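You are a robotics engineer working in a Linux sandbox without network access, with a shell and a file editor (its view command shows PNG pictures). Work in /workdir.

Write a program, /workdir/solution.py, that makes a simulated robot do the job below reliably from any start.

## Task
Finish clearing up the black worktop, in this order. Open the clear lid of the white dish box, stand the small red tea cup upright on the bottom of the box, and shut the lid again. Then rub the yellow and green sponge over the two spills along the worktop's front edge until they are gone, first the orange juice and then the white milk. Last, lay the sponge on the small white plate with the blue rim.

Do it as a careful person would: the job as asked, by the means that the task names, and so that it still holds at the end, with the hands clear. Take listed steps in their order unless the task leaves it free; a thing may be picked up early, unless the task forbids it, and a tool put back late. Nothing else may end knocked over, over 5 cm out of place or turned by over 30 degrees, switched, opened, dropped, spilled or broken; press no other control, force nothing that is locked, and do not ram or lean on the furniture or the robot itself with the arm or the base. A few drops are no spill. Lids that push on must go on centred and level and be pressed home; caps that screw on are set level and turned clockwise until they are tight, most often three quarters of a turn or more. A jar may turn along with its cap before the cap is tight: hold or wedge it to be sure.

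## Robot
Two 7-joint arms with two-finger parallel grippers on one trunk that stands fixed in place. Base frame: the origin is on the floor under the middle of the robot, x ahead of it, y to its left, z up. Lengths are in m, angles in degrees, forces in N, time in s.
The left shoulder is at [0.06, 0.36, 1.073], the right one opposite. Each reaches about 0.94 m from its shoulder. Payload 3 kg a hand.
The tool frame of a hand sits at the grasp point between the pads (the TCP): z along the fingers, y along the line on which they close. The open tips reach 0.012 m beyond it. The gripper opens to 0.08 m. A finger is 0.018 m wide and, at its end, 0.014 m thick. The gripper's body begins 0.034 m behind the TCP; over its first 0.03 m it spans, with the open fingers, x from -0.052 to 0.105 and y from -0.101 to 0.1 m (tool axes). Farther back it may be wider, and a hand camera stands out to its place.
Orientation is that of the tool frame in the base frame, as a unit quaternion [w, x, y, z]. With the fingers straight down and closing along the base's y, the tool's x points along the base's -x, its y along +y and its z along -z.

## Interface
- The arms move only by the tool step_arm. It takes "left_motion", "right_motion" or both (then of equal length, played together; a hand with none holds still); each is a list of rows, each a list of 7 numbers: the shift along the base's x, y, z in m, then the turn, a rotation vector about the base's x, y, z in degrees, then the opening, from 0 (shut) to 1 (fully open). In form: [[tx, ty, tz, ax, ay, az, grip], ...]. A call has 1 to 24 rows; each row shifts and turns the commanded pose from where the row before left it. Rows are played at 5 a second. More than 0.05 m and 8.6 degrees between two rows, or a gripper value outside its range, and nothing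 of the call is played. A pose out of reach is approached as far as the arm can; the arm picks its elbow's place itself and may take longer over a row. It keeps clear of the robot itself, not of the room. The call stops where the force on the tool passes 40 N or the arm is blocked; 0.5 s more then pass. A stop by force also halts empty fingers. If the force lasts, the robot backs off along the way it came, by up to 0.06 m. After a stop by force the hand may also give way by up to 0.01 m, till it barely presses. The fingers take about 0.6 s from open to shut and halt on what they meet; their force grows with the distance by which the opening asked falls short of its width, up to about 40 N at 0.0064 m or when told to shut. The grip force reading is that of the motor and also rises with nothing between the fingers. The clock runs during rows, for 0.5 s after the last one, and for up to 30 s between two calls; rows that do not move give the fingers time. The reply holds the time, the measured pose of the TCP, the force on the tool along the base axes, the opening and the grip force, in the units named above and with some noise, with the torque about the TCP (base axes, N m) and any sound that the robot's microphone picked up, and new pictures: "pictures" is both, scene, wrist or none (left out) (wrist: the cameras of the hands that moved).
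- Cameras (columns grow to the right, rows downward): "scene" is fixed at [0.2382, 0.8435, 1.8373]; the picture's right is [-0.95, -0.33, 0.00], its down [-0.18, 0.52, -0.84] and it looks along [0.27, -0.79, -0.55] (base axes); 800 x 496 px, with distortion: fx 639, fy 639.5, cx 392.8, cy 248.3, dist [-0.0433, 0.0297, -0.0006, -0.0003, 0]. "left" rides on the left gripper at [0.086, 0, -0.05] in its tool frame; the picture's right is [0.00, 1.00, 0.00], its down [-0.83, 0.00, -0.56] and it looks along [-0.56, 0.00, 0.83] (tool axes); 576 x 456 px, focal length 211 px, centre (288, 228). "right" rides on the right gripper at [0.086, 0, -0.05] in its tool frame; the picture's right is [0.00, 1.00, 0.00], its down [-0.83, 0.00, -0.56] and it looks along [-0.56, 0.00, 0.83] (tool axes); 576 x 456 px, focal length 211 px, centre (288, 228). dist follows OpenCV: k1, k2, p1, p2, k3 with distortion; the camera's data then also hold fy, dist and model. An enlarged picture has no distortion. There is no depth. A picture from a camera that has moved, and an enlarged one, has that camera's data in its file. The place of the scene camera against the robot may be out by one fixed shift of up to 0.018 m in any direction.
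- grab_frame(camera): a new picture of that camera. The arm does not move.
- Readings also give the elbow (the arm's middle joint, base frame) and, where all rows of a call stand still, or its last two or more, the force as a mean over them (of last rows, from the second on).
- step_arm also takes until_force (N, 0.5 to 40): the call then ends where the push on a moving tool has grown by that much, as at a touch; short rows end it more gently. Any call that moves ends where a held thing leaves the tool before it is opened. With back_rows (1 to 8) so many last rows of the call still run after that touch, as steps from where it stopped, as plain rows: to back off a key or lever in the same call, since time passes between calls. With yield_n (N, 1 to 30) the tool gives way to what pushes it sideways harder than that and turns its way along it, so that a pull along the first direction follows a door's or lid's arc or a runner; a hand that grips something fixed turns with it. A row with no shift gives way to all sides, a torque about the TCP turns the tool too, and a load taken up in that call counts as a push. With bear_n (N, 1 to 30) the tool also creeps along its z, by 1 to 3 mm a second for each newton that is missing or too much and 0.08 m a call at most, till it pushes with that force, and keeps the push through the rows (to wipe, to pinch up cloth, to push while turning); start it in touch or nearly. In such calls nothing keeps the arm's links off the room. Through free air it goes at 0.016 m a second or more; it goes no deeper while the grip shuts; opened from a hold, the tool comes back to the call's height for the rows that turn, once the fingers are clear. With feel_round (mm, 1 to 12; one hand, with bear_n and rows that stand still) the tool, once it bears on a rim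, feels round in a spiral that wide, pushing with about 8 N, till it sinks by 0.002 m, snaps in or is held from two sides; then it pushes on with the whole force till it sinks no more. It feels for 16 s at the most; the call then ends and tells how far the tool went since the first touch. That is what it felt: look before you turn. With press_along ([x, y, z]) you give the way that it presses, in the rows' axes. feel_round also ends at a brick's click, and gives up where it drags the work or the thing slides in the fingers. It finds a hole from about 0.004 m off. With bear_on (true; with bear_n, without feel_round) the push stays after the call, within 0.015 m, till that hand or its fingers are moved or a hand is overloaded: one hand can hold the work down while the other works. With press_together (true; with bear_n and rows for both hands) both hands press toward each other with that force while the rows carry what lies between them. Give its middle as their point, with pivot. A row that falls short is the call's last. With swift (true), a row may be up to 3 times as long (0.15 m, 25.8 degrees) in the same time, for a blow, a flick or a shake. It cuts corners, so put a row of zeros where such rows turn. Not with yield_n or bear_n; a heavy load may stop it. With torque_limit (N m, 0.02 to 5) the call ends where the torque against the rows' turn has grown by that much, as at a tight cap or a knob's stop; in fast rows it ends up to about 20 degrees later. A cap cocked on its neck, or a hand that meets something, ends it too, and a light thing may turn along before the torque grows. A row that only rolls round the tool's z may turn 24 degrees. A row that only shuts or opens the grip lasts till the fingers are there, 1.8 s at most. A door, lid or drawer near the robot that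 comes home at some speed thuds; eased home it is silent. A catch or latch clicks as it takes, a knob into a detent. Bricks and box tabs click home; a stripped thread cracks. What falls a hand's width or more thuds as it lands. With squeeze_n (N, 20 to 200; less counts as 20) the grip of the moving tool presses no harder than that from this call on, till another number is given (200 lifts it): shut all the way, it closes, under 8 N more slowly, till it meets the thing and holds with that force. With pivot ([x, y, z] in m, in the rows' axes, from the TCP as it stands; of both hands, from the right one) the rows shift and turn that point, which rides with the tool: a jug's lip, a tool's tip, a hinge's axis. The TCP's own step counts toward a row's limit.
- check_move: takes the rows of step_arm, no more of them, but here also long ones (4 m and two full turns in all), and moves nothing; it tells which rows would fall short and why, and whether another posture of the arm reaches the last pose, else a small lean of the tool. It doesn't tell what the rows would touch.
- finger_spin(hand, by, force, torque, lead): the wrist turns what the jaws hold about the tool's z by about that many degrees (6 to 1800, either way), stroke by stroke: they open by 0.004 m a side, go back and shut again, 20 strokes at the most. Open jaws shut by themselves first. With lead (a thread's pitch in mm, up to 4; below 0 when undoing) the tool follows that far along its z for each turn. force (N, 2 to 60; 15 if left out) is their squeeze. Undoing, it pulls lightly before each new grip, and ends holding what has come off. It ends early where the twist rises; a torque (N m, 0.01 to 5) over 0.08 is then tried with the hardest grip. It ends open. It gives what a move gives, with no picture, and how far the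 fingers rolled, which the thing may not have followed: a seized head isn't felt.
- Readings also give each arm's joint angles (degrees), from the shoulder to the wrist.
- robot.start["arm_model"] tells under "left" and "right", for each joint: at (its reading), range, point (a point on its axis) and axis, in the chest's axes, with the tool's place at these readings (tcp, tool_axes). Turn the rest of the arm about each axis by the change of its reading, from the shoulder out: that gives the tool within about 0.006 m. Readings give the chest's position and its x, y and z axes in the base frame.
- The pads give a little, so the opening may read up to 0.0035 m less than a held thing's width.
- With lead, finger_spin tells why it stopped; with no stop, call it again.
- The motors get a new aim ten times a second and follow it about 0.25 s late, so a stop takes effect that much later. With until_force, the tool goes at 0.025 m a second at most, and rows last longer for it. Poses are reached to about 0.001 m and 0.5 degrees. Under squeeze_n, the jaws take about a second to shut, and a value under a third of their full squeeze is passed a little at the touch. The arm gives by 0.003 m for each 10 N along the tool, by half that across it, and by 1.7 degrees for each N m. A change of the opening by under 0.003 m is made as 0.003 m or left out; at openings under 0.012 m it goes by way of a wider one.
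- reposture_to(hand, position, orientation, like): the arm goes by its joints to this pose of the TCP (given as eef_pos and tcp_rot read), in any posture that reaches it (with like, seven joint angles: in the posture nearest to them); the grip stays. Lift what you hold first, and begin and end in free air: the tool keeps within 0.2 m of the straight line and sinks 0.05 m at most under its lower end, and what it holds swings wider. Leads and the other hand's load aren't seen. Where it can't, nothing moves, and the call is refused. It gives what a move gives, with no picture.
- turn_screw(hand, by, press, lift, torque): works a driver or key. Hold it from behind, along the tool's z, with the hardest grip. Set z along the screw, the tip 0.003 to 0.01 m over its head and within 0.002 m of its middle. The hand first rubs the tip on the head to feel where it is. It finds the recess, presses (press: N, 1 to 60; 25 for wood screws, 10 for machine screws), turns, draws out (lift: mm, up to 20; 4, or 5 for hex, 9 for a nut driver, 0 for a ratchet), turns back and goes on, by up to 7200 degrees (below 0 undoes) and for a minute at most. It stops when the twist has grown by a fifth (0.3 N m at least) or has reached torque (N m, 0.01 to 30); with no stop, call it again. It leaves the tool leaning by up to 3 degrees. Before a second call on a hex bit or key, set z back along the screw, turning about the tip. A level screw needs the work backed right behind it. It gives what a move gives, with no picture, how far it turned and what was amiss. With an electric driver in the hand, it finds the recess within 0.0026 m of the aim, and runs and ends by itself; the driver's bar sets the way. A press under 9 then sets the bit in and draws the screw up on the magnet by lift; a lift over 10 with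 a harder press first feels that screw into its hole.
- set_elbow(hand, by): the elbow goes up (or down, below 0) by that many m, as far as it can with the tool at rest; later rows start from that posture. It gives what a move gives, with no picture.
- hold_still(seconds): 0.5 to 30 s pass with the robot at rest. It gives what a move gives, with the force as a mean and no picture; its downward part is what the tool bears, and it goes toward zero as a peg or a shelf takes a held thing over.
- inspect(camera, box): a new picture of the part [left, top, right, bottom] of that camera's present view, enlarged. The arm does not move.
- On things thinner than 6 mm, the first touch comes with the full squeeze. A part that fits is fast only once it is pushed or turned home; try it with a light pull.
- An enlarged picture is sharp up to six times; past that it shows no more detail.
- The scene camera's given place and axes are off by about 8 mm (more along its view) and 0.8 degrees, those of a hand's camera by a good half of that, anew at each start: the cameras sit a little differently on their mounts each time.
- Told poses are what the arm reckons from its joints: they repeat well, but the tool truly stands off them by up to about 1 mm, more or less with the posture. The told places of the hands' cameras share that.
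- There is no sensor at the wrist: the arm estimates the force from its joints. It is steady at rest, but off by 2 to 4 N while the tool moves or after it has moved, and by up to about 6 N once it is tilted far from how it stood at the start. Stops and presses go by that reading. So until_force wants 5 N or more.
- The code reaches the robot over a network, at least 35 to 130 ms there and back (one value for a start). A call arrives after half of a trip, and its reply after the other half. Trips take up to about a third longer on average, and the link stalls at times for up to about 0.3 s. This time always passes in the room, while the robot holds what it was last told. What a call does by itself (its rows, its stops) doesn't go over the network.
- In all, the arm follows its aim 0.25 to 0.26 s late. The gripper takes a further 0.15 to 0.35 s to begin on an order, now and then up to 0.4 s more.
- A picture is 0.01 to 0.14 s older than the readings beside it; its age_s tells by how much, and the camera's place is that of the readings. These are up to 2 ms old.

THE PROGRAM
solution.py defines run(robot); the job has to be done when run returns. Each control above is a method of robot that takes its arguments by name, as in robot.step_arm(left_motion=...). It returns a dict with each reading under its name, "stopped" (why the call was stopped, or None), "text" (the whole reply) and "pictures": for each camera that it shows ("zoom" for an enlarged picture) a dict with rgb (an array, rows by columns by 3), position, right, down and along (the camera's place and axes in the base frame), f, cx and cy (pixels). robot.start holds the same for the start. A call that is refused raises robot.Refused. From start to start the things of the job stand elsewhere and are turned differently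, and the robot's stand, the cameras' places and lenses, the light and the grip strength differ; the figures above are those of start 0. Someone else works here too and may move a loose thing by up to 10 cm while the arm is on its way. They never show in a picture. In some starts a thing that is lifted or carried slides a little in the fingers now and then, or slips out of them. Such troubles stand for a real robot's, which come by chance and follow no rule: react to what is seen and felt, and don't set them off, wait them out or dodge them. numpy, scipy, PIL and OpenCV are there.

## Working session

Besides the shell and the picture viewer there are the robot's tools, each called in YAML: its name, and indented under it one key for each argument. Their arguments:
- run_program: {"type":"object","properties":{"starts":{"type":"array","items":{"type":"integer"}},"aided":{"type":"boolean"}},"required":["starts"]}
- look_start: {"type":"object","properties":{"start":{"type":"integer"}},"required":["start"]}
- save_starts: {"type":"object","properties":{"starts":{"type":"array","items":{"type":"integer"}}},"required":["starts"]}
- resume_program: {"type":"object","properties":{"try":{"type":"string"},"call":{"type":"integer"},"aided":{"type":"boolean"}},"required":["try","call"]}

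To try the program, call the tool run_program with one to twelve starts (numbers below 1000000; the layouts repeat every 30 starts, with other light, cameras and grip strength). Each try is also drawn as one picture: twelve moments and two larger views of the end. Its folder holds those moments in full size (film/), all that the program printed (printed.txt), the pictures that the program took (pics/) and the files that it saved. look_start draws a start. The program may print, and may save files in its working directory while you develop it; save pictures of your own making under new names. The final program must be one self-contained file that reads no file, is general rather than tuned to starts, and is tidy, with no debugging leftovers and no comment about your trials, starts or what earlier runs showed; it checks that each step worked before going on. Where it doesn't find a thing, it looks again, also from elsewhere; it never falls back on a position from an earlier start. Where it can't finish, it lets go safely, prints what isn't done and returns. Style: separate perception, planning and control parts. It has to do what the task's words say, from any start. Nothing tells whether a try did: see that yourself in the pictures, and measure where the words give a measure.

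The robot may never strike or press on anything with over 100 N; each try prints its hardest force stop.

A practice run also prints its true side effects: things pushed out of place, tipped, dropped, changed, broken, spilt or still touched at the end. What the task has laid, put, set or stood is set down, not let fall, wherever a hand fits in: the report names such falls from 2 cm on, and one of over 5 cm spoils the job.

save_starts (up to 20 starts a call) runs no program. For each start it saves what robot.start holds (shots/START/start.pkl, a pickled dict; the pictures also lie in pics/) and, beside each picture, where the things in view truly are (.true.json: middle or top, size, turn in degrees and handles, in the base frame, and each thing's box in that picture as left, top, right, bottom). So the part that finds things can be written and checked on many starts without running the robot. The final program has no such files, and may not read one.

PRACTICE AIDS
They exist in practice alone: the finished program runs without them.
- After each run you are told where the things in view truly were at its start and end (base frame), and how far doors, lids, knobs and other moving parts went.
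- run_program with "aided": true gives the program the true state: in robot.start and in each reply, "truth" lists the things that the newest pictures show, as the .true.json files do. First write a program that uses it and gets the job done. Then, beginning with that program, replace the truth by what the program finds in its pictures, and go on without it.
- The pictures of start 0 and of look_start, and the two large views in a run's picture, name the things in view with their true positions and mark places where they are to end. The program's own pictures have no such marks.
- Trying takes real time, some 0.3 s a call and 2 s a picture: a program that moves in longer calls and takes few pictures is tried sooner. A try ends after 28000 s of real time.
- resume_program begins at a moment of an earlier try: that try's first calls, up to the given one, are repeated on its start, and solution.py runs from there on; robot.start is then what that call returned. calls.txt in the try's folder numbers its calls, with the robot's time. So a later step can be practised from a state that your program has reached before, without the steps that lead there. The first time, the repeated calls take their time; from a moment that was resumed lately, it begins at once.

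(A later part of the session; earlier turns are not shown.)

```bash
cd /workdir; cat src/20_planning.py src/30_control.py
```

```text
# ======================================================================================
# Planning: the arm's kinematics, room to move, and the search for paths
# ======================================================================================

def _hand_spheres():
    """Spheres (x, y, z, radius) that cover the gripper's body, its camera and the wrist, in the tool frame."""
    spheres = [(x, y, -0.044, 0.008) for x in (-0.014, 0.014) for y in np.linspace(-0.095, 0.095, 9)]
    spheres += [(0.0, y, z, r) for y in np.linspace(-0.081, 0.081, 6) for z, r in ((-0.060, 0.022), (-0.086, 0.024))]
    spheres += [(0.0, y, -0.128, 0.022) for y in (-0.084, -0.055, 0.055, 0.084)]
    spheres += [(-0.041, y, z, 0.013) for y in (-0.012, 0.012) for z in (-0.058, -0.075)]
    spheres += [(0.092, 0.0, -0.067, 0.022), (0.058, 0.0, -0.087, 0.009)]
    spheres += [(0.0, 0.0, z, 0.046) for z in (-0.135, -0.17, -0.21, -0.25)]
    return np.array(spheres)


HAND_SPHERES = _hand_spheres()
FINGER_SPHERES = np.array([(0.0, 0.007, 0.002, 0.009), (0.0, 0.014, -0.020, 0.011)])
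NO_LOAD = np.zeros((0, 4))
HAND_MARGIN, ARM_MARGIN = 0.004, 0.010


def carried(spheres, tcp, tool):
    """Centres (poses, spheres, 3) and radii of spheres that ride on the tool."""
    return tcp[:, None] + spheres[:, :3] @ tool.transpose(0, 2, 1), spheres[:, 3]


class Chain:
    """Kinematics of one arm, for many postures at once (rows of seven joint angles)."""

    def __init__(self, model, chest):
        self.zero = np.array(model["at"], float)
        self.low, self.high = np.array(model["range"], float).T
        self.points = np.array(model["point"]) + chest
        self.axes = np.array([unit(np.array(a)) for a in model["axis"]])
        self.tcp = np.array(model["tcp"]) + chest
        self.tool = Rotation.from_matrix(np.array(model["tool_axes"]).T).as_matrix()
        self.cross = np.array([np.cross(np.eye(3), a) for a in self.axes])
        self.shoulder = self.points[0]
        self.sense = np.sign(self.axes[0, 2])  # the left arm is the mirror image of the right one

    def forward(self, q):
        """Joint places, joint axes, TCP and tool axes."""
        angle = np.radians(np.atleast_2d(q) - self.zero)
        rot, shift = np.eye(3)[None], np.zeros((len(angle), 3))
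        places, axes = np.empty((2, len(angle), 7, 3))
        for i, (point, k) in enumerate(zip(self.points, self.cross)):
            places[:, i], axes[:, i] = rot @ point + shift, rot @ self.axes[i]
            a = angle[:, i, None, None]
            rot = rot @ (np.eye(3) + np.sin(a) * k + (1 - np.cos(a)) * (k @ k))
            shift = places[:, i] - rot @ point
        return places, axes, rot @ self.tcp + shift, rot @ self.tool

    def pose(self, q):
        _, _, tcp, tool = self.forward(q)
        return tcp[0], tool[0]

    def approach(self, q, place, axes, steps, damping=1e-5):
        """Least joint motion toward a pose, as the arm itself moves. Gives the postures and what is left over."""
        q = np.array(q, float)
        for step in range(steps + 1):
            joints, hinges, tcp, tool = self.forward(q)
            twist = Rotation.from_matrix(axes @ tool.transpose(0, 2, 1)).as_rotvec()
            error = np.concatenate([place - tcp, twist], 1)
            if step == steps:
                return q, np.linalg.norm(error * [1, 1, 1, 0.1, 0.1, 0.1], axis=1)
            jac = np.concatenate([np.cross(hinges, tcp[:, None] - joints), hinges], 2)
            gram = jac.transpose(0, 2, 1) @ jac + damping * np.eye(6)
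            move = np.degrees(jac @ np.linalg.solve(gram, error[..., None]))[..., 0]
            move /= np.maximum(1.0, np.abs(move).max(1, keepdims=True) / 35.0)
            q = np.clip(q + move, self.low, self.high)

    def seeds(self, place, axes):
        """Postures with the elbow at several places, from which to solve for poses: (poses, seeds, 7)."""
        facing = np.degrees(np.arctan2(*(place - self.shoulder)[:, 1::-1].T)) * self.sense
        swings = [(0, 0, 0), (35, -20, -35), (-35, -20, 35), (35, 25, -35), (-35, 25, 35), (70, -45, -75),
                  (-70, -45, 75), (70, 45, -75), (-70, 45, 75)]
        q = np.tile([0.0, 0.0, 0.0, 110.0, 0.0, 55.0, 0.0], (len(place), len(swings), 1))
        q[..., :3] = swings
        q[..., 0] += facing[:, None]
        _, hinges, _, tool = self.forward(q.reshape(-1, 7))
        wanted = np.repeat(axes, len(swings), 0)
        sine = sum(np.einsum("ni,ni->n", np.cross(tool[..., k], wanted[..., k]), hinges[:, 6]) for k in (0, 1))
        cosine = sum(np.einsum("ni,ni->n", tool[..., k], wanted[..., k]) for k in (0, 1))
        middle = (self.low[6] + self.high[6]) / 2
        q[..., 6] = (wrap(np.degrees(np.arctan2(sine, cosine)) - middle) + middle).reshape(q.shape[:2])
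        return np.clip(q, self.low + 5, self.high - 5)

    def strain(self, q):
        """0 for an easy posture, 1 or more where a joint is too near its end or the arm too straight."""
        room = np.minimum(q - self.low, self.high - q)
        easy = np.array([38.0, 22.0, 38.0, 14.0, 38.0, 18.0, 38.0])
        least = np.array([18.0, 6.0, 18.0, 5.0, 18.0, 4.0, 10.0])
        stretched = (52.0 - q[:, 3]) / 16.0
        return np.maximum(((easy - room) / (easy - least)).max(1), stretched).clip(0)

    def spheres(self, q):
        """Centres (postures, spheres, 3) and radii that cover the arm, from the wrist to the shoulder."""
        joints, hinges, tcp, tool = self.forward(q)
        shoulder, upper, elbow, wrist = joints[:, 0], joints[:, 2], joints[:, 3], joints[:, 4]
        along = hinges[:, 4] * np.sign(np.einsum("ni,ni->n", hinges[:, 4], wrist - elbow))[:, None]
        side = hinges[:, 5] * self.sense
        arm = [(wrist + side * s, 0.057) for s in (0.0, 0.04, 0.07)]
        arm += [((wrist + tcp - 0.207 * tool[..., 2]) / 2, 0.05)]
        arm += [(wrist - along * a + side * s, r) for a, s, r in (
            (0.06, 0.09, 0.034), (0.10, 0.085, 0.032), (0.14, 0.075, 0.032), (0.18, 0.045, 0.05),
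            (0.22, 0.0, 0.06), (0.27, 0.0, 0.06), (0.32, 0.0, 0.06))]
        arm += [(elbow + hinges[:, 3] * s, 0.06) for s in (-0.06, 0.0, 0.06)]
        arm += [(shoulder + (upper - shoulder) * t, 0.063) for t in (0.8, 0.6, 0.4)]
        return np.stack([c for c, _ in arm], 1), np.array([r for _, r in arm])

    def body(self, q):
        """The same for the hand and the arm together."""
        _, _, tcp, tool = self.forward(q)
        return tuple(np.concatenate(parts, axis) for parts, axis in
                     zip(zip(carried(HAND_SPHERES[18:], tcp, tool), self.spheres(q)), (1, 0)))


def slab(frame, middle, half, lean=np.eye(3)):
    """A block (middle, axes, half sizes) that is given in a frame."""
    return frame.to_base(middle), frame.axes @ lean, np.asarray(half, float)


def sloping_walls(low_half, low_z, high_half, high_z, thickness):
    """The four walls of a tub or a dome as (middle, half sizes, lean)."""
    for axis, sign in itertools.product((0, 1), (-1, 1)):
        spread = high_half[axis] - low_half[axis]
        middle, half = (low_z + high_z) / 2 * Z, np.full(3, np.hypot(high_z - low_z, spread) / 2)
        middle[axis] = sign * ((low_half[axis] + high_half[axis]) / 2 - thickness / 2)
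        half[axis], half[1 - axis] = thickness / 2, (low_half[1 - axis] + high_half[1 - axis]) / 2
        yield middle, half, turn((Y, -X)[axis], sign * np.degrees(np.arctan2(spread, high_z - low_z)))


def solids(world):
    """The kitchen as lists of blocks by name, and of upright drums (middle, radius, half height) by name."""
    blocks = {name: [slab(world.room, np.mean(span, 1), np.ptp(span, axis=1) / 2)] for name, span in FURNITURE.items()}
    box = world.box
    blocks["box"] = [slab(box, *wall) for wall in sloping_walls(BOX_FOOT, TOP, BOX_MOUTH, RIM_Z, 0.005)]
    blocks["rim"] = [slab(box, *wall) for wall in sloping_walls(RIM_HALF, RIM_Z - RIM_BAR, RIM_HALF, RIM_Z, 0.014)]
    crown, crown_z = BOX_MOUTH - LID_TAPER, RIM_Z + LID_HEIGHT
    panes = list(sloping_walls(BOX_MOUTH, RIM_Z, crown, crown_z, 0.004))
    panes += [((crown_z - 0.002) * Z, (*crown, 0.002), np.eye(3)), (TAB_MIDDLE, TAB_HALF, np.eye(3))]
    blocks["lid"] = [slab(box, on_lid(middle, world.lid), half, turn(Y, world.lid) @ lean)
                     for middle, half, lean in panes]
    if world.sponge:
        blocks["sponge"] = [slab(world.sponge, (TOP + SPONGE_HALF[2]) * Z, SPONGE_HALF)]
    drums = {}
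    for name, radius, top in (("cup", CUP_RADIUS, TOP + CUP_HEIGHT + 0.005), ("plate", PLATE_RADIUS, PLATE_TOP),
                              ("bowl", BOWL_RADIUS, BOWL_TOP)):
        thing = getattr(world, name)
        if thing:
            drums[name] = (at_height(thing.origin, (TOP + top) / 2), radius, (top - TOP) / 2)
    return blocks, drums


class Space:
    """Room to move: the kitchen, the other arm, and what the fingers hold and may touch."""

    def __init__(self, world, other_arm, opening=MAX_OPENING, touch=(), load=NO_LOAD):
        blocks, self.drums = solids(world)
        self.other_arm, self.touch = other_arm, touch
        finger = FINGER_SPHERES + [0, opening / 2, 0, 0]
        self.tips = np.concatenate([finger, finger * [1, -1, 1, 1], load])
        names, parts = zip(*[(name, part) for name in blocks for part in blocks[name]])
        self.touchable = np.array([name in touch for name in names])
        self.axes = np.concatenate([axes for _, axes, _ in parts], 1).astype(np.float32)
        self.offset = np.concatenate([middle @ axes for middle, axes, _ in parts]).astype(np.float32)
        self.half = np.concatenate([half for _, _, half in parts]).astype(np.float32)

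    def distance(self, points, touching=False):
        """Distance from points (..., 3) to the nearest thing."""
        flat = points.reshape(-1, 3).astype(np.float32)
        out = np.abs(flat @ self.axes - self.offset) - self.half
        x, y, z = out[:, 0::3], out[:, 1::3], out[:, 2::3]
        gap = np.sqrt(x.clip(0) ** 2 + y.clip(0) ** 2 + z.clip(0) ** 2) + np.maximum(np.maximum(x, y), z).clip(max=0)
        gap = (gap[:, ~self.touchable] if touching else gap).min(1)
        for name, (middle, radius, half) in self.drums.items():
            if not (touching and name in self.touch):
                side = np.hypot(flat[:, 0] - middle[0], flat[:, 1] - middle[1]) - radius
                over = np.abs(flat[:, 2] - middle[2]) - half
                gap = np.minimum(gap, np.hypot(side.clip(0), over.clip(0)) + np.maximum(side, over).clip(max=0))
        return gap.reshape(points.shape[:-1])

    def in_sight(self, eye, target, width=0.02):
        line = target + np.linspace(0.06, np.linalg.norm(eye - target), 20)[:, None] * unit(eye - target)
        return self.distance(line).min() > width

    def hand_room(self, tcp, tool):
        """For each tool pose, the room that the hand has beyond its safety margin; below 0 it is too tight."""
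        (body, body_radii), (tips, tip_radii) = carried(HAND_SPHERES, tcp, tool), carried(self.tips, tcp, tool)
        return np.minimum((self.distance(body) - body_radii).min(1) - HAND_MARGIN,
                          (self.distance(tips, touching=True) - tip_radii).min(1) - HAND_MARGIN / 2)

    def arm_room(self, chain, q):
        """The same for the arm at each posture, against the kitchen and the robot itself."""
        def gap(a, a_radii, b, b_radii):
            squares = (a ** 2).sum(2)[..., None] + (b ** 2).sum(-1)[..., None, :] - 2 * a @ np.swapaxes(b, -1, -2)
            return (np.sqrt(squares.clip(0)) - a_radii[:, None] - b_radii).min((1, 2))

        centres, radii = chain.body(q)
        first = len(HAND_SPHERES) - 18
        arm, near, gripper = slice(first, None), slice(0, first + 4), slice(0, first - 4)
        forearm, upper_arm = slice(first + 4, first + 11), slice(-3, None)
        column = chain.shoulder + np.array([0.03, -0.05, -0.13, -0.21, -0.29])[:, None] * Z
        return np.min([(self.distance(centres[:, arm]) - radii[arm]).min(1) - ARM_MARGIN,
                       gap(centres, radii, *self.other_arm) - 0.035,
                       gap(centres[:, near], radii[near], column, np.array([0.12, 0.12, 0.075, 0.075, 0.1])),
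                       gap(centres[:, near], radii[near], centres[:, upper_arm], radii[upper_arm]),
                       gap(centres[:, gripper], radii[gripper], centres[:, forearm], radii[forearm])], 0)

    def clearance(self, chain, q):
        return np.minimum(self.hand_room(*chain.forward(q)[2:]), self.arm_room(chain, q))


@dataclass
class Option:
    """One way to do a step: tool poses (place, axes) to pass through, and how little it is liked."""
    poses: list
    cost: float = 0.0
    note: object = None
    posture: np.ndarray = None    # where the arm is to start it from
    final: np.ndarray = None      # and where it ends up
    clearance: float = 0.0


def best_options(chain, options, spaces, now, reposture=True, least=0.0, count=4):
    """The best options that the arm can follow, best first.

    spaces[i] is the room on the way to pose i. With `reposture` the arm may take any posture for the first
    pose, else it goes there straight from the posture `now`.
    """
    if not options:
        return []
    places = np.array([[place for place, _ in o.poses] for o in options])
    axes = np.array([[tool for _, tool in o.poses] for o in options])
    roomy = np.min([space.hand_room(places[:, i], axes[:, i]) for i, space in enumerate(spaces)], 0) >= least
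    if not roomy.any():
        return []
    options, places, axes = list(itertools.compress(options, roomy)), places[roomy], axes[roomy]
    if reposture:
        seeds = np.concatenate([chain.seeds(places[:, 0], axes[:, 0]), np.tile(now, (len(options), 1, 1))], 1)
        which = np.repeat(np.arange(len(options)), seeds.shape[1])
        q, error = chain.approach(seeds.reshape(-1, 7), places[which, 0], axes[which, 0], 14, damping=1e-3)
        ok = (error < 0.002) & (chain.strain(q) < 1)
        q, which = q[ok], which[ok]
        _, distinct = np.unique(np.c_[which, np.round(q[:, [0, 2, 4]] / 14)], axis=0, return_index=True)
        q, which = q[distinct], which[distinct]
        places, axes = (np.concatenate([a[:, :1], a], 1) for a in (places, axes))
    else:
        which, q = np.arange(len(options)), np.tile(now, (len(options), 1))
        places, axes = (np.concatenate([np.repeat(a[None, None], len(options), 0), b], 1)
                        for a, b in zip(chain.pose(now), (places, axes)))
    first, room, strain = q.copy(), np.full(len(q), np.inf), np.zeros(len(q))
    for leg, space in enumerate(spaces):
        shift = places[:, leg + 1] - places[:, leg]
        twist = Rotation.from_matrix(axes[:, leg + 1] @ axes[:, leg].transpose(0, 2, 1)).as_rotvec()
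        steps = int(np.ceil(max(np.linalg.norm(shift, axis=1).max() / 0.03,
                                np.linalg.norm(twist, axis=1).max() / 0.2, 0.5)))
        for t in np.arange(1, steps + 1) / steps:
            if not len(q):
                return []
            place, tool = places[:, leg] + shift * t, Rotation.from_rotvec(twist * t).as_matrix() @ axes[:, leg]
            after, error = chain.approach(q, place[which], tool[which], 2)
            strain = np.maximum(strain, np.maximum(chain.strain(after), (np.abs(after - q).max(1) - 15) / 15))
            ok = (error < 0.003) & (strain < 1)
            if ok.any():
                left, index = np.unique(which[ok], return_inverse=True)
                room[ok] = np.min([room[ok], space.hand_room(place[left], tool[left])[index],
                                   space.arm_room(chain, after[ok])], 0)
            ok &= room >= least
            q, which, first, room, strain = after[ok], which[ok], first[ok], room[ok], strain[ok]
    cost = (np.array([o.cost for o in options])[which] + tightness(room) + 2 * strain ** 2
            + np.abs(first - now).sum(1) / 400 + (np.abs(first[:, [0, 2, 4]]).max(1) / 130) ** 2 / 2)
    return [replace(options[which[i]], posture=first[i], final=q[i], clearance=float(room[i]), cost=float(cost[i]))
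            for i in np.argsort(cost)[:count]]


def joint_route(chain, space, start, goal, rng):
    """Postures that lead from one posture to another on straight lines in joint space, or None."""
    ends = space.clearance(chain, np.array([start, goal]))

    def room(a, b):
        """How far each of the lines a -> b stays above the room it needs; less is needed near the two ends."""
        a, b = np.broadcast_arrays(np.atleast_2d(a), np.atleast_2d(b))
        t = np.linspace(0, 1, int(np.abs(b - a).max() / 4) + 2)[:, None, None]
        q = (a + (b - a) * t).reshape(-1, 7)
        need = np.min([np.full(len(q), 0.02)] + [end - 0.001 + np.abs(q - posture).max(1) * 0.0008
                                                 for end, posture in zip(ends, (start, goal))], 0)
        return (space.clearance(chain, q) - need).reshape(len(t), -1).min(0)

    if room(start, goal)[0] >= 0:
        return [goal]
    trees = [[[start]], [[goal]]]
    for spread in (12, 20, 30, 30, 40, 40, 50, 50):
        vias = start + (goal - start) * rng.uniform(0, 1, (150, 1)) + rng.normal(0, spread, (150, 7))
        vias = vias[chain.strain(vias) < 1]
        vias = vias[space.clearance(chain, vias) > 0.03][:30] if len(vias) else vias
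        if not len(vias):
            continue
        reached = []
        for tree in trees:
            routes = [min(tree, key=lambda r: np.abs(r[-1] - via).sum() + 40 * len(r)) for via in vias]
            free = room(np.array([r[-1] for r in routes]), vias) >= 0
            reached.append([r + [via] if ok else None for r, via, ok in zip(routes, vias, free)])
            tree += [r for r in reached[-1] if r]
        whole = [a[1:] + b[-2::-1] for a, b in zip(*reached) if a and b]
        if whole:
            return min(whole, key=lambda r: np.abs(np.diff([start] + r, axis=0)).max(1).sum())
    return None


def tightness(room):
    return 3 * (1 - room.clip(max=0.02) / 0.02) ** 2


# ======================================================================================
# Control
# ======================================================================================

MAX_ROWS = 24


class Arm:
    """One arm: its readings, its camera, and the moves that it makes."""

    def __init__(self, robot, name, readings):
        self.robot, self.name, self.readings = robot, name, readings
        self.chain = Chain(robot.start["arm_model"][name], np.array(robot.start["chest position"]))
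        self.camera = Camera(robot.start["pictures"][name], self.width)
        self.grip = self.width / MAX_OPENING
        self.aim = self.pose
        self.holds, self.grip_pitch = None, 0.0
        self.rest = self.joints
        self.rng = np.random.default_rng(0)

    def _read(self, key):
        return np.array(self.readings[f"{self.name}_{key}"], float)

    @property
    def pose(self):
        return self._read("eef_pos"), Rotation.from_quat(np.roll(self._read("tcp_rot"), -1)).as_matrix()

    @property
    def joints(self):
        return self._read("joint angles")

    @property
    def force(self):
        return self._read("force")

    @property
    def width(self):
        return min(float(self._read("gripper_width")), MAX_OPENING)

    @property
    def squeeze(self):
        return float(self._read("gripper_force"))

    @property
    def load(self):
        return {"cup": cup_load, "sponge": sponge_load}[self.holds](self.grip_pitch) if self.holds else NO_LOAD

    def spheres(self, posture):
        centres, radii = self.chain.body(posture)
        return centres[0], radii

    def view(self):
        picture = self.robot.grab_frame(camera=self.name)["pictures"][self.name]
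        return self.camera.view(picture, self.width, sponge_shape(self.grip_pitch) if self.holds == "sponge" else ())

    def grips(self):
        """Whether there is something between the fingers."""
        return self.width > self.grip * MAX_OPENING + 0.0005 and self.squeeze > 3 and self.width > 0.02

    def wait(self, seconds):
        self._note(self.robot.hold_still(seconds=seconds))

    def _note(self, reply):
        self.readings.update(reply)
        if reply["stopped"]:
            self.aim = self.pose
        return reply["stopped"]

    def _play(self, rows, **options):
        for first in range(0, len(rows), MAX_ROWS):
            motion = {f"{self.name}_motion": rows[first:first + MAX_ROWS]}
            try:
                stopped = self._note(self.robot.step_arm(**motion, **options))
            except self.robot.Refused as refusal:
                self.aim, stopped = self.pose, str(refusal)
            if stopped:
                return stopped
        return None

    def move(self, poses, step=0.035, **options):
        """Go through tool poses on straight lines. Gives the reason why it stopped early, or None."""
        rows = []
        for place, axes in poses:
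            shift, twist = place - self.aim[0], turn_between(self.aim[1], axes)
            count = int(np.ceil(max(np.linalg.norm(shift) / step, np.linalg.norm(twist) / min(8.0, 400 * step))))
            if count:
                rows += [[*map(float, shift / count), *map(float, twist / count), self.grip]] * count
            self.aim = place, axes
        return self._play(rows, **options)

    def go(self, poses, step=0.035):
        """A move that has to arrive."""
        stopped = self.move(poses, step)
        if stopped or np.linalg.norm(self.pose[0] - poses[-1][0]) > 0.008:
            self.aim = self.pose
            raise Failure(f"the {self.name} hand did not arrive: {stopped or 'it fell short'}")

    def feel_way(self, pose):
        """A slow move that ends if the hand meets anything."""
        stopped = self.move([pose], 0.005, until_force=10)
        if stopped:
            raise Failure(f"the {self.name} hand met something: {stopped}")

    def touch_down(self, pose, spare=0.025):
        """Lower the hand to a pose, or a little past it, until it bears on something. Gives the height gained on it."""
        self.go([raised(pose, spare)], 0.02)
        self.move([raised(pose, -0.015)], 0.004, until_force=5)
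        return self.pose[0][2] - pose[0][2]

    def set_fingers(self, width, **options):
        self.grip = float(np.clip(width / MAX_OPENING, 0, 1))
        rows = [[0.0] * 6 + [self.grip]] * 2
        if self._play(rows, **options):  # a soft thing that gives way ends the call before the fingers have settled
            self._play(rows * 3)

    def take_posture(self, goal, space):
        """Go by the joints to a posture, round whatever is in the way."""
        for _ in range(3):
            route = joint_route(self.chain, space, self.joints, goal, self.rng)
            if route is None:
                continue
            try:
                for via in route:
                    start = self.joints
                    count = int(np.ceil(np.abs(via - start).max() / 50 + 1e-6))
                    for t in np.arange(1, count + 1) / count:
                        self._reposture(start + (via - start) * t)
                return
            except self.robot.Refused:
                continue
        raise Failure(f"the {self.name} arm found no free way")

    def _reposture(self, posture):
        place, axes = self.chain.pose(posture)
        stopped = self._note(self.robot.reposture_to(
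            hand=self.name, position=place.tolist(), like=posture.tolist(),
            orientation=np.roll(Rotation.from_matrix(axes).as_quat(), 1).tolist()))
        self.aim = place, axes
        if stopped:
            self.aim = self.pose
            raise Failure(f"the {self.name} arm was stopped: {stopped}")
```

```bash
cd /workdir; cat src/25_motions.py
```

```text
# ======================================================================================
# Planning: the tool paths of the single steps
# ======================================================================================

RESTS = np.array([[-45.0, -50.0, 0.0, 135.0, 0.0, 90.0, -45.0], [10.0, -65.0, 0.0, 140.0, 0.0, 100.0, 10.0]])
LID_OPEN, LID_AJAR = 76.0, 8.0     # angles to which the lid is swung
LID_WIDE, LID_SHUT = 68.0, 2.0     # and from which on it counts as open, and as shut
A_DROP, FEW_DROPS = 15e-6, 150e-6  # wet areas
DRYING_TIME = 15.0                 # for the thin film that the sponge leaves
CUP_GRIP = 0.031                   # height of the TCP over the foot of the cup
SPONGE_GRIP = 0.021                # and over the underside of the sponge
SPONGE_SQUEEZED, DRAG_OPENING, PINCH_OPENING = 0.036, 0.024, 0.026
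CARRY_Z, SKIM_Z = RIM_Z + 0.06, TOP + 0.10
SPONGE_WIPES = np.array([0.038, 0.023])  # half sizes of the patch that the sponge is sure to wipe

# The two shut fingertips, as points in the tool frame; their front edges are rounded.
FINGERTIPS = np.array([(sx * x, sy * 0.013, z) for sx in (-1, 1) for sy in (-1, 1) for x, z in
                       [(0.006, 0.0105), (0.008, 0.0095)] + [(0.0087, z) for z in np.arange(0.008, -0.03, -0.001)]])
TAB_EDGE = TAB_MIDDLE[0] - TAB_HALF[0]
SPONGE_OUTLINE = np.array([(x, y, 0.0) for x in np.linspace(-0.037, 0.037, 7) for y in (-0.022, 0.0, 0.022)
                           if y or abs(x) > 0.03])


def raised(pose, by):
    return pose[0] + by * Z, pose[1]


def withdrawn(pose, by):
    """The pose drawn back along the fingers."""
    return pose[0] - by * pose[1][:, 2], pose[1]


def camera_pose(eye, yaw, tilt):
    """Tool pose that puts the hand's camera at `eye`, looking `tilt` degrees up from straight down toward `yaw`."""
    axes = hand_axes(yaw, tilt - CAMERA_LEAN)
    return eye - axes @ CAMERA_PLACE, axes


def look_options(target, yaw, distance, space, beyond=8.0, avoid=()):
    """Poses from which the camera sees a place, a little above the middle of its picture."""
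    options = []
    for scale, tilt, swing in itertools.product((0.8, 1.0, 1.25, 1.6), (4, 16, 28, 42), np.arange(-75, 76, 25)):
        eye = target - distance * scale * hand_axes(yaw + swing, tilt)[:, 2]
        if space.in_sight(eye, target) and all(np.linalg.norm(eye - other) > distance / 2 for other in avoid):
            cost = 2 * abs(np.log(scale)) + abs(tilt - 16) / 30 + abs(swing) / 100
            options.append(Option([camera_pose(eye, yaw + swing, tilt + beyond)], cost))
    return options


def survey_options(box, facing, avoid=()):
    """Poses from which the camera sees the box, the whole swing of its lid and the worktop before it."""
    options, tabs = [], box.to_base([on_lid(TAB_MIDDLE, angle) for angle in (60, 70, 80)])
    for back, z, swing in itertools.product((0.39, 0.35, 0.44), (1.36, 1.32, 1.40), (0, -15, 15, -30, 30)):
        ahead = turn(Z, facing + swing)[:, 0]
        eye = at_height(box.origin - back * ahead, z)
        if all(np.linalg.norm(eye - other) > 0.08 for other in avoid):
            highest = np.degrees(np.arctan2((tabs - eye) @ ahead, z - tabs[:, 2])).max()
            options.append(Option([camera_pose(eye, facing + swing, highest - 31)],
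                                  8 * abs(back - 0.39) + 8 * abs(z - 1.36) + abs(swing) / 30))
    return options


def tab_pose(box, angle, axes, side, depth, gap=0.0):
    """Tool pose in which the shut fingertips lie `depth` behind the tab's edge, under it (side -1) or on it (+1)."""
    tips = FINGERTIPS @ (turn(Y, -angle) @ box.axes.T @ axes).T
    x = TAB_EDGE + depth - tips[:, 0].max()
    engaged = tips[tips[:, 0] >= tips[:, 0].max() - max(depth - 0.001, 0.01)]
    z = TAB_MIDDLE[2] + side * (TAB_HALF[2] + gap) - side * (side * engaged[:, 2]).min()
    return box.to_base(on_lid([x, 0.0, z], angle)), axes


def lid_stages(start, end):
    """(lid angle, depth behind the tab's edge, gap to the tab) from coming up to the tab until leaving it."""
    start = start if end else max(start, 3.0)
    shallow, deep = 0.011, 0.017
    stages = [(start, deep, 0.012)]
    if start < LID_AJAR < end:  # the tips come in level until they are at the rim, and go deeper later, without load
        stages = [(start, -0.004, 0.017), (start, shallow, 0.017), (start, shallow, 0),
                  (LID_AJAR, shallow, 0), (LID_AJAR, shallow, 0.013), (LID_AJAR, deep, 0.011)]
        start = LID_AJAR
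    stages += [(angle, deep, 0) for angle in np.linspace(start, end, int(np.ceil(abs(end - start) / 6)) + 1)]
    return stages + [(end, deep, 0.012)]


def lid_poses(box, start, end, style):
    """Tool poses that swing the lid: clear of the tab, through the stages, and clear of it again."""
    shut, wide = np.array(style)
    poses = []
    for angle, depth, gap in lid_stages(start, end):
        bank, yaw, pitch = shut + (wide - shut) * angle / 80
        axes = box.axes @ turn(X, bank) @ hand_axes(yaw, pitch)
        poses.append(tab_pose(box, angle, axes, 1 if end <= start else -1, depth, gap))
    return [withdrawn(poses[0], 0.06)] + poses + [withdrawn(poses[-1], 0.06)]


def lid_options(box, start, end):
    """Ways to swing the lid; a style is the hand's (bank, yaw, pitch) with the lid shut and with it wide open."""
    styles = itertools.product(itertools.product((-45, -25, 0, 25, 45), (-14, 0, 14), (42, 52, 66)),
                               itertools.product([0], (-25, 0, 25), (56, 68)))
    return [Option(lid_poses(box, start, end, (shut, wide)),
                   abs(shut[0]) / 30 + abs(shut[1]) / 40 + abs(wide[1]) / 60 + max(0, 55 - shut[2]) / 25, (shut, wide))
            for shut, wide in styles]


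def lid_overhang(world):
    """How far the open lid would reach into the wall behind the box; below 0 it is clear of it."""
    crown = corners_of(*np.outer(BOX_MOUTH - LID_TAPER, (-1, 1)), [RIM_Z + LID_HEIGHT])
    return world.room.to_local(world.box.to_base(on_lid(crown, LID_OPEN)))[:, 0].max() - WALL_X


def pinch_poses(box, lid, shift, style):
    """Tool poses that take the lid's tab between the fingertips, draw the box along by it and leave it again."""
    def holding(angle):
        return box.to_base(on_lid([TAB_EDGE + 0.002, 0, TAB_MIDDLE[2] + 0.002], angle)), box.axes @ hand_axes(*style)

    there = shifted([holding(2.0)], shift)[0]
    return [withdrawn(holding(lid), 0.07), holding(lid), holding(2.0), there, withdrawn(there, 0.05)]


def pinch_options(box, lid, shift):
    return [Option(pinch_poses(box, lid, shift, style), abs(style[0]) / 20 + abs(style[1] - 76) / 12, style)
            for style in itertools.product((-24, -12, 0, 12, 24), (64, 70, 76, 82), (-90, 90))]


def held_spheres(points, radius, pitch):
    """Spheres in the tool frame for a held thing, from its points about the TCP as it stood when it was taken."""
    return np.c_[np.asarray(points) @ hand_axes(0, pitch), np.full(len(points), radius)]


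def cup_load(pitch):
    ring = [(0.018 * np.cos(a), 0.018 * np.sin(a), 0.003) for a in np.arange(8) * np.pi / 4]
    return np.concatenate([held_spheres(ring, 0.012, pitch), held_spheres([-0.015 * Z], CUP_FOOT, pitch)])


def sponge_load(pitch):
    return held_spheres(SPONGE_OUTLINE - (SPONGE_GRIP - 0.008) * Z, 0.008, pitch)


def sponge_shape(pitch):
    """Corners, in the tool frame, of a block that encloses the held sponge."""
    return corners_of((-0.05, 0.05), (-0.035, 0.035), np.array([-0.003, 0.034]) - SPONGE_GRIP) @ hand_axes(0, pitch)


def shifted(poses, shift):
    return [(place + shift, axes) for place, axes in poses]


def pick_poses(grip):
    """Over a thing, round it, and lifted again."""
    over = withdrawn(raised(grip, 0.04), 0.04)
    return [over, raised(grip, 0.03), grip, raised(grip, 0.03), over]


def cup_pick_options(world):
    grip = at_height(world.cup.origin, world.floor(world.cup.origin) + CUP_GRIP)
    return [Option(pick_poses((grip, hand_axes(world.room.yaw + yaw, pitch))), pitch / 30 + (abs(yaw) > 60), pitch)
            for yaw, pitch in itertools.product(np.arange(-105, 106, 15), (8, 15, 22, 30))]


def cup_turn_options(world, stance):
    """Ways to lift a fallen cup, tilt its mouth upward and set it down again.

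    Where the hand has no room for that, the cup is only brought to where it has: to the box's free end,
    lying along the box, or to the worktop's front strip, lying across it.
    """
    cup, floor, lying = world.cup, world.floor(world.cup.origin), stance == "lying"
    body = CUP_STANCES[stance][0] @ cup.axes.T
    grip = at_height(cup.origin, floor) + body.mean(0)
    if world.in_box(grip):
        side = -np.sign(world.box.to_local(world.bowl.origin)[1])
        spots, handy = world.box.to_base([(0, side * y, floor) for y in (0.04, 0.08)]), world.box.yaw + 90
    else:
        y = np.clip(world.room.to_local(grip)[1], 0.05, 0.28)
        spots, handy = world.room.to_base([(x, y, TOP) for x in (0.06, 0.08)]), world.room.yaw
    round_about = cup.yaw + np.arange(0, 360, 30)
    ways = [(yaw, pitch, roll, tilt, swing, abs(pitch + tilt / 2) / 60 + abs(swing) / 60 + (tilt in (56, 80)))
            for yaw, pitch, roll, tilt, swing in itertools.product(
                [cup.yaw] if lying else round_about, np.arange(-70, 11, 10), (0, 180),
                (73, 56) if lying else (100, 80), np.arange(-60, 61, 30) if lying else [0])]
    ways += [(yaw, pitch, 0, 0, wrap(handy - cup.yaw, 180) * lying, 8 + abs(wrap(yaw - cup.yaw, 180)) / 45)
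             for yaw, pitch in itertools.product(round_about, (0, 15, 30))]
    options = []
    for yaw, pitch, roll, tilt, swing, cost in ways:
        axes, twist = hand_axes(yaw, pitch, roll), turn(Z, yaw + swing) @ turn(Y, -tilt) @ turn(Z, -yaw)
        height = -((body - body.mean(0)) @ twist.T)[:, 2].min()
        for spot in [*spots, at_height(grip, floor)][:3 if tilt else 2]:
            down = spot + height * Z, twist @ axes
            options.append(Option(pick_poses((grip, axes))[:4] + pick_poses(down)[1:], cost))
    return options


def cup_place_options(box, bowl, pitch):
    """Poses over a free spot of the box's bottom, down on it, and up again."""
    options = []
    for x, y in itertools.product(np.arange(-0.04, 0.07, 0.02), np.arange(-0.12, 0.13, 0.02)):
        spot = box.to_base([x, y, BOX_FLOOR + CUP_GRIP])
        if not bowl or bowl.distance(Frame(*spot[:2])) > BOWL_RADIUS + CUP_RADIUS + 0.03:
            for yaw in np.arange(-90, 91, 15):
                down = spot, hand_axes(box.yaw + yaw, pitch)
                options.append(Option([(at_height(spot, CARRY_Z), down[1]), down], 2 * np.hypot(x, y), (x, y, yaw)))
    return options


def wiping_pitch(chain, spills):
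    """How far the fingers should lean when wiping: the nearer a spill, the less, or the arm has to fold too far."""
    nearest = min(np.linalg.norm((spill.mean(0) - chain.shoulder)[:2]) for spill in spills)
    return float(np.clip(80 * (nearest - 0.32), 2, 14))


def sponge_pick_options(sponge, pitch, floor=TOP, changes=(-3, 0, 4)):
    grip = at_height(sponge.origin, floor + SPONGE_GRIP)
    return [Option(pick_poses((grip, hand_axes(sponge.yaw + flip, pitch + change))), abs(change) / 10, pitch + change)
            for flip, change in itertools.product((0, 180), changes)]


def sponge_room(space, sponges):
    """How far each of some places of the sponge is from the things round it."""
    outlines = np.array([sponge.to_base(SPONGE_OUTLINE + (TOP + 0.012) * Z) for sponge in sponges])
    return space.distance(outlines, touching=True).min(1) - 0.008


def slide_goals(sponge, room, space, wet):
    """Places to which the sponge can be slid in a straight line and where it can then be turned freely."""
    least = min(sponge_room(space, [sponge])[0] - 0.002, 0.004)
    goals = []
    for shift in itertools.product(np.arange(-0.26, 0.11, 0.02), np.arange(-0.12, 0.121, 0.008)):
        way = [sponge.moved(room.axes[:2, :2] @ shift * t) for t in (0.25, 0.5, 0.75, 1.0)]
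        if room.to_local(way[-1].origin)[0] < 0.07 or sponge_room(space, way).min() < least:
            continue
        if len(wet) and min(np.linalg.norm(wet[:, :2] - at.origin[:2], axis=1).min() for at in way) < 0.06:
            continue
        turned = [way[-1].moved((0, 0), by) for by in np.arange(-90, 91, 15)]
        free = sponge_room(space, turned) > 0.004
        goals += [turned[i] for i in range(len(turned)) if free[min(i, 6):max(i, 6) + 1].all()]
    return goals


def handy_goals(chain, sponge, goals, pitch, space, now):
    """Of the places to which the sponge may be slid, the few at which an arm takes it best, each with its cost."""
    by_heading = {}
    for goal in goals:
        for flip, option in enumerate(sponge_pick_options(goal, pitch, changes=[0])):
            cost = 3 * goal.distance(sponge) + abs(goal.yaw - sponge.yaw) / 120
            by_heading.setdefault((goal.yaw, flip), []).append(replace(option, cost=cost, note=goal))
    promising = []
    for options in by_heading.values():
        tcp, tool = (np.array([o.poses[2][k] for o in options]) for k in (0, 1))
        stretch = np.linalg.norm(tcp - 0.21 * tool[..., 2] - chain.shoulder, axis=1)
        cost = [o.cost for o in options] + tightness(space.hand_room(tcp, tool)) + 15 * (stretch - 0.66).clip(0)
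        promising += [options[i] for i in np.argsort(cost)[:6]]
    best = {}
    for option in best_options(chain, promising, [space] * 5, now, least=0.004, count=300):
        best.setdefault(option.note.yaw, (option.note, option.cost))
    handy = list(best.values())[:4]
    for goal, cost in handy[:1]:  # and steps on the way there, in case one slide cannot do it all
        if goal.distance(sponge) > 0.05:
            handy += [(sponge.moved((goal.origin - sponge.origin) * part), cost + 4 - 2 * part) for part in (0.5, 1.0)]
    return handy


def slide_options(sponge, goal, facing):
    """Poses that press two fingertips on the sponge, slide it to a goal, turn it there and let it go."""
    def pressing(at, yaw, pitch, roll):
        axes = hand_axes(yaw, pitch, roll)
        tips = FINGERTIPS @ axes.T
        lowest = tips[tips[:, 2] < tips[:, 2].min() + 0.003].mean(0)
        return at_height(at.origin, TOP + 2 * SPONGE_HALF[2] - 0.004) - lowest, axes

    options, by = [], goal.yaw - sponge.yaw
    for yaw, pitch, roll in itertools.product(facing + np.arange(-90, 91, 15), (10, 20, 30, 40, 50), (0, 180)):
        first, last = pressing(sponge, yaw, pitch, roll), pressing(goal, yaw + by, pitch, roll)
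        options.append(Option([withdrawn(raised(first, 0.04), 0.04), raised(first, 0.02), first,
                               pressing(goal, yaw, pitch, roll), last, raised(last, 0.06)], pitch / 40, goal))
    return options


def wipe_options(spill, room, space, pitch):
    """Strokes along the worktop's edge that cover a spill. Each begins on the plate's side and leads away from it."""
    local = room.to_local(spill)[:, :2]
    low, high = local.min(0), local.max(0)
    ys = np.arange(min(low[1] - 0.012, high[1] - 0.06), max(high[1] + 0.012, low[1] + 0.03), 0.002)
    options = []
    for yaw, inset in itertools.product(np.arange(-60, 61, 15), (0.024, 0.031, 0.038)):
        axes = hand_axes(room.yaw + yaw, pitch)
        first, last = max(low[0] + inset, 0.03), max(high[0] - inset, 0.03)
        strokes, swept = [], []
        for x in np.linspace(first, last, 3) if last > first + 0.006 else [(first + last) / 2] * 3:
            for x in x - np.arange(0, 0.03, 0.004):
                places = room.to_base(np.c_[np.full(len(ys), x), ys, np.full(len(ys), TOP + SPONGE_GRIP)])
                runs, count = ndimage.label(space.hand_room(places, np.tile(axes, (len(ys), 1, 1))) > 0.001)
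                if count:
                    swept.append(places[runs == 1 + np.bincount(runs)[1:].argmax()])
                    strokes.append(swept[-1][[-1, 0]])
                    break
        if len(strokes) < 3:
            continue
        offsets = (spill[:, None] - np.concatenate(swept)[::2]) @ turn(Z, room.yaw + yaw)[:, :2]
        missed = 1 - (np.abs(offsets) < SPONGE_WIPES).all(2).any(1).mean()
        points = []
        for begin, end in strokes:
            corner = begin + unit(end - begin + 1e-9) * min(0.012, np.linalg.norm(end - begin))
            points += [corner, begin, end, begin, corner]
        poses = [(point, axes) for point in points[1:]]
        above = [(place + 0.06 * Z - max(room.to_local(place)[0] - 0.07, 0) * room.axes[:, 0], axes)
                 for place in (points[1], points[-1])]
        options.append(Option(above[:1] + poses + above[1:],
                              25 * missed + abs(yaw) / 40 + 40 * (inset - 0.024), (yaw, missed)))
    return options


def sponge_place_options(plate, facing, pitch):
    options = []
    for yaw in np.arange(-75, 76, 15):
        down = at_height(plate.origin, PLATE_FLOOR + SPONGE_GRIP), hand_axes(facing + yaw, pitch)
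        options.append(Option([withdrawn(raised(down, 0.05), 0.03), raised(down, 0.03), down], abs(yaw) / 60, yaw))
    return options


def set_aside_options(world, height, pitch):
    """Poses over a spot of the worktop's front strip, a dry one if there is any, and down on it."""
    options = []
    for y, yaw in itertools.product(np.arange(-0.05, 0.41, 0.03), (0, -30, 30)):
        down = world.room.to_base([0.075, y, TOP + height]), hand_axes(world.room.yaw + yaw, pitch)
        wet = any(np.linalg.norm((spill - down[0])[:, :2], axis=1).min() < 0.04 for spill in world.spills.values())
        options.append(Option([raised(down, 0.05), down], 3 * wet + abs(y - 0.27) + abs(yaw) / 60))
    return options


def carry_routes(start, goal, room):
    """Lists of three poses that lead from a pose toward a goal: straight, or along the worktop's front strip."""
    height = max(min(start[0][2], goal[0][2]), SKIM_Z)
    lifted = at_height(start[0], max(start[0][2], SKIM_Z)), start[1]
    routes = [[start] * 3]
    for lane in (0.06, 0.03):
        enter, leave = (room.to_base([lane, room.to_local(pose[0])[1], height]) for pose in (start, goal))
        routes.append([lifted, (enter, start[1]), (leave, goal[1])])
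        routes.append([lifted, (enter, goal[1]), (leave, goal[1])])
        routes.append([lifted, (enter, start[1]), (at_height(enter, max(goal[0][2], height)), start[1])])
    return routes


def retreat_options(pose, room):
    """Short straight ways out of a tight place."""
    ways = [Z, -pose[1][:, 2], -room.axes[:, 0], Z - room.axes[:, 0], Z - pose[1][:, 2]]
    return [[(pose[0] + unit(way) * length, pose[1]) for length in (0.015, 0.03, 0.05, 0.07)] for way in ways]
```

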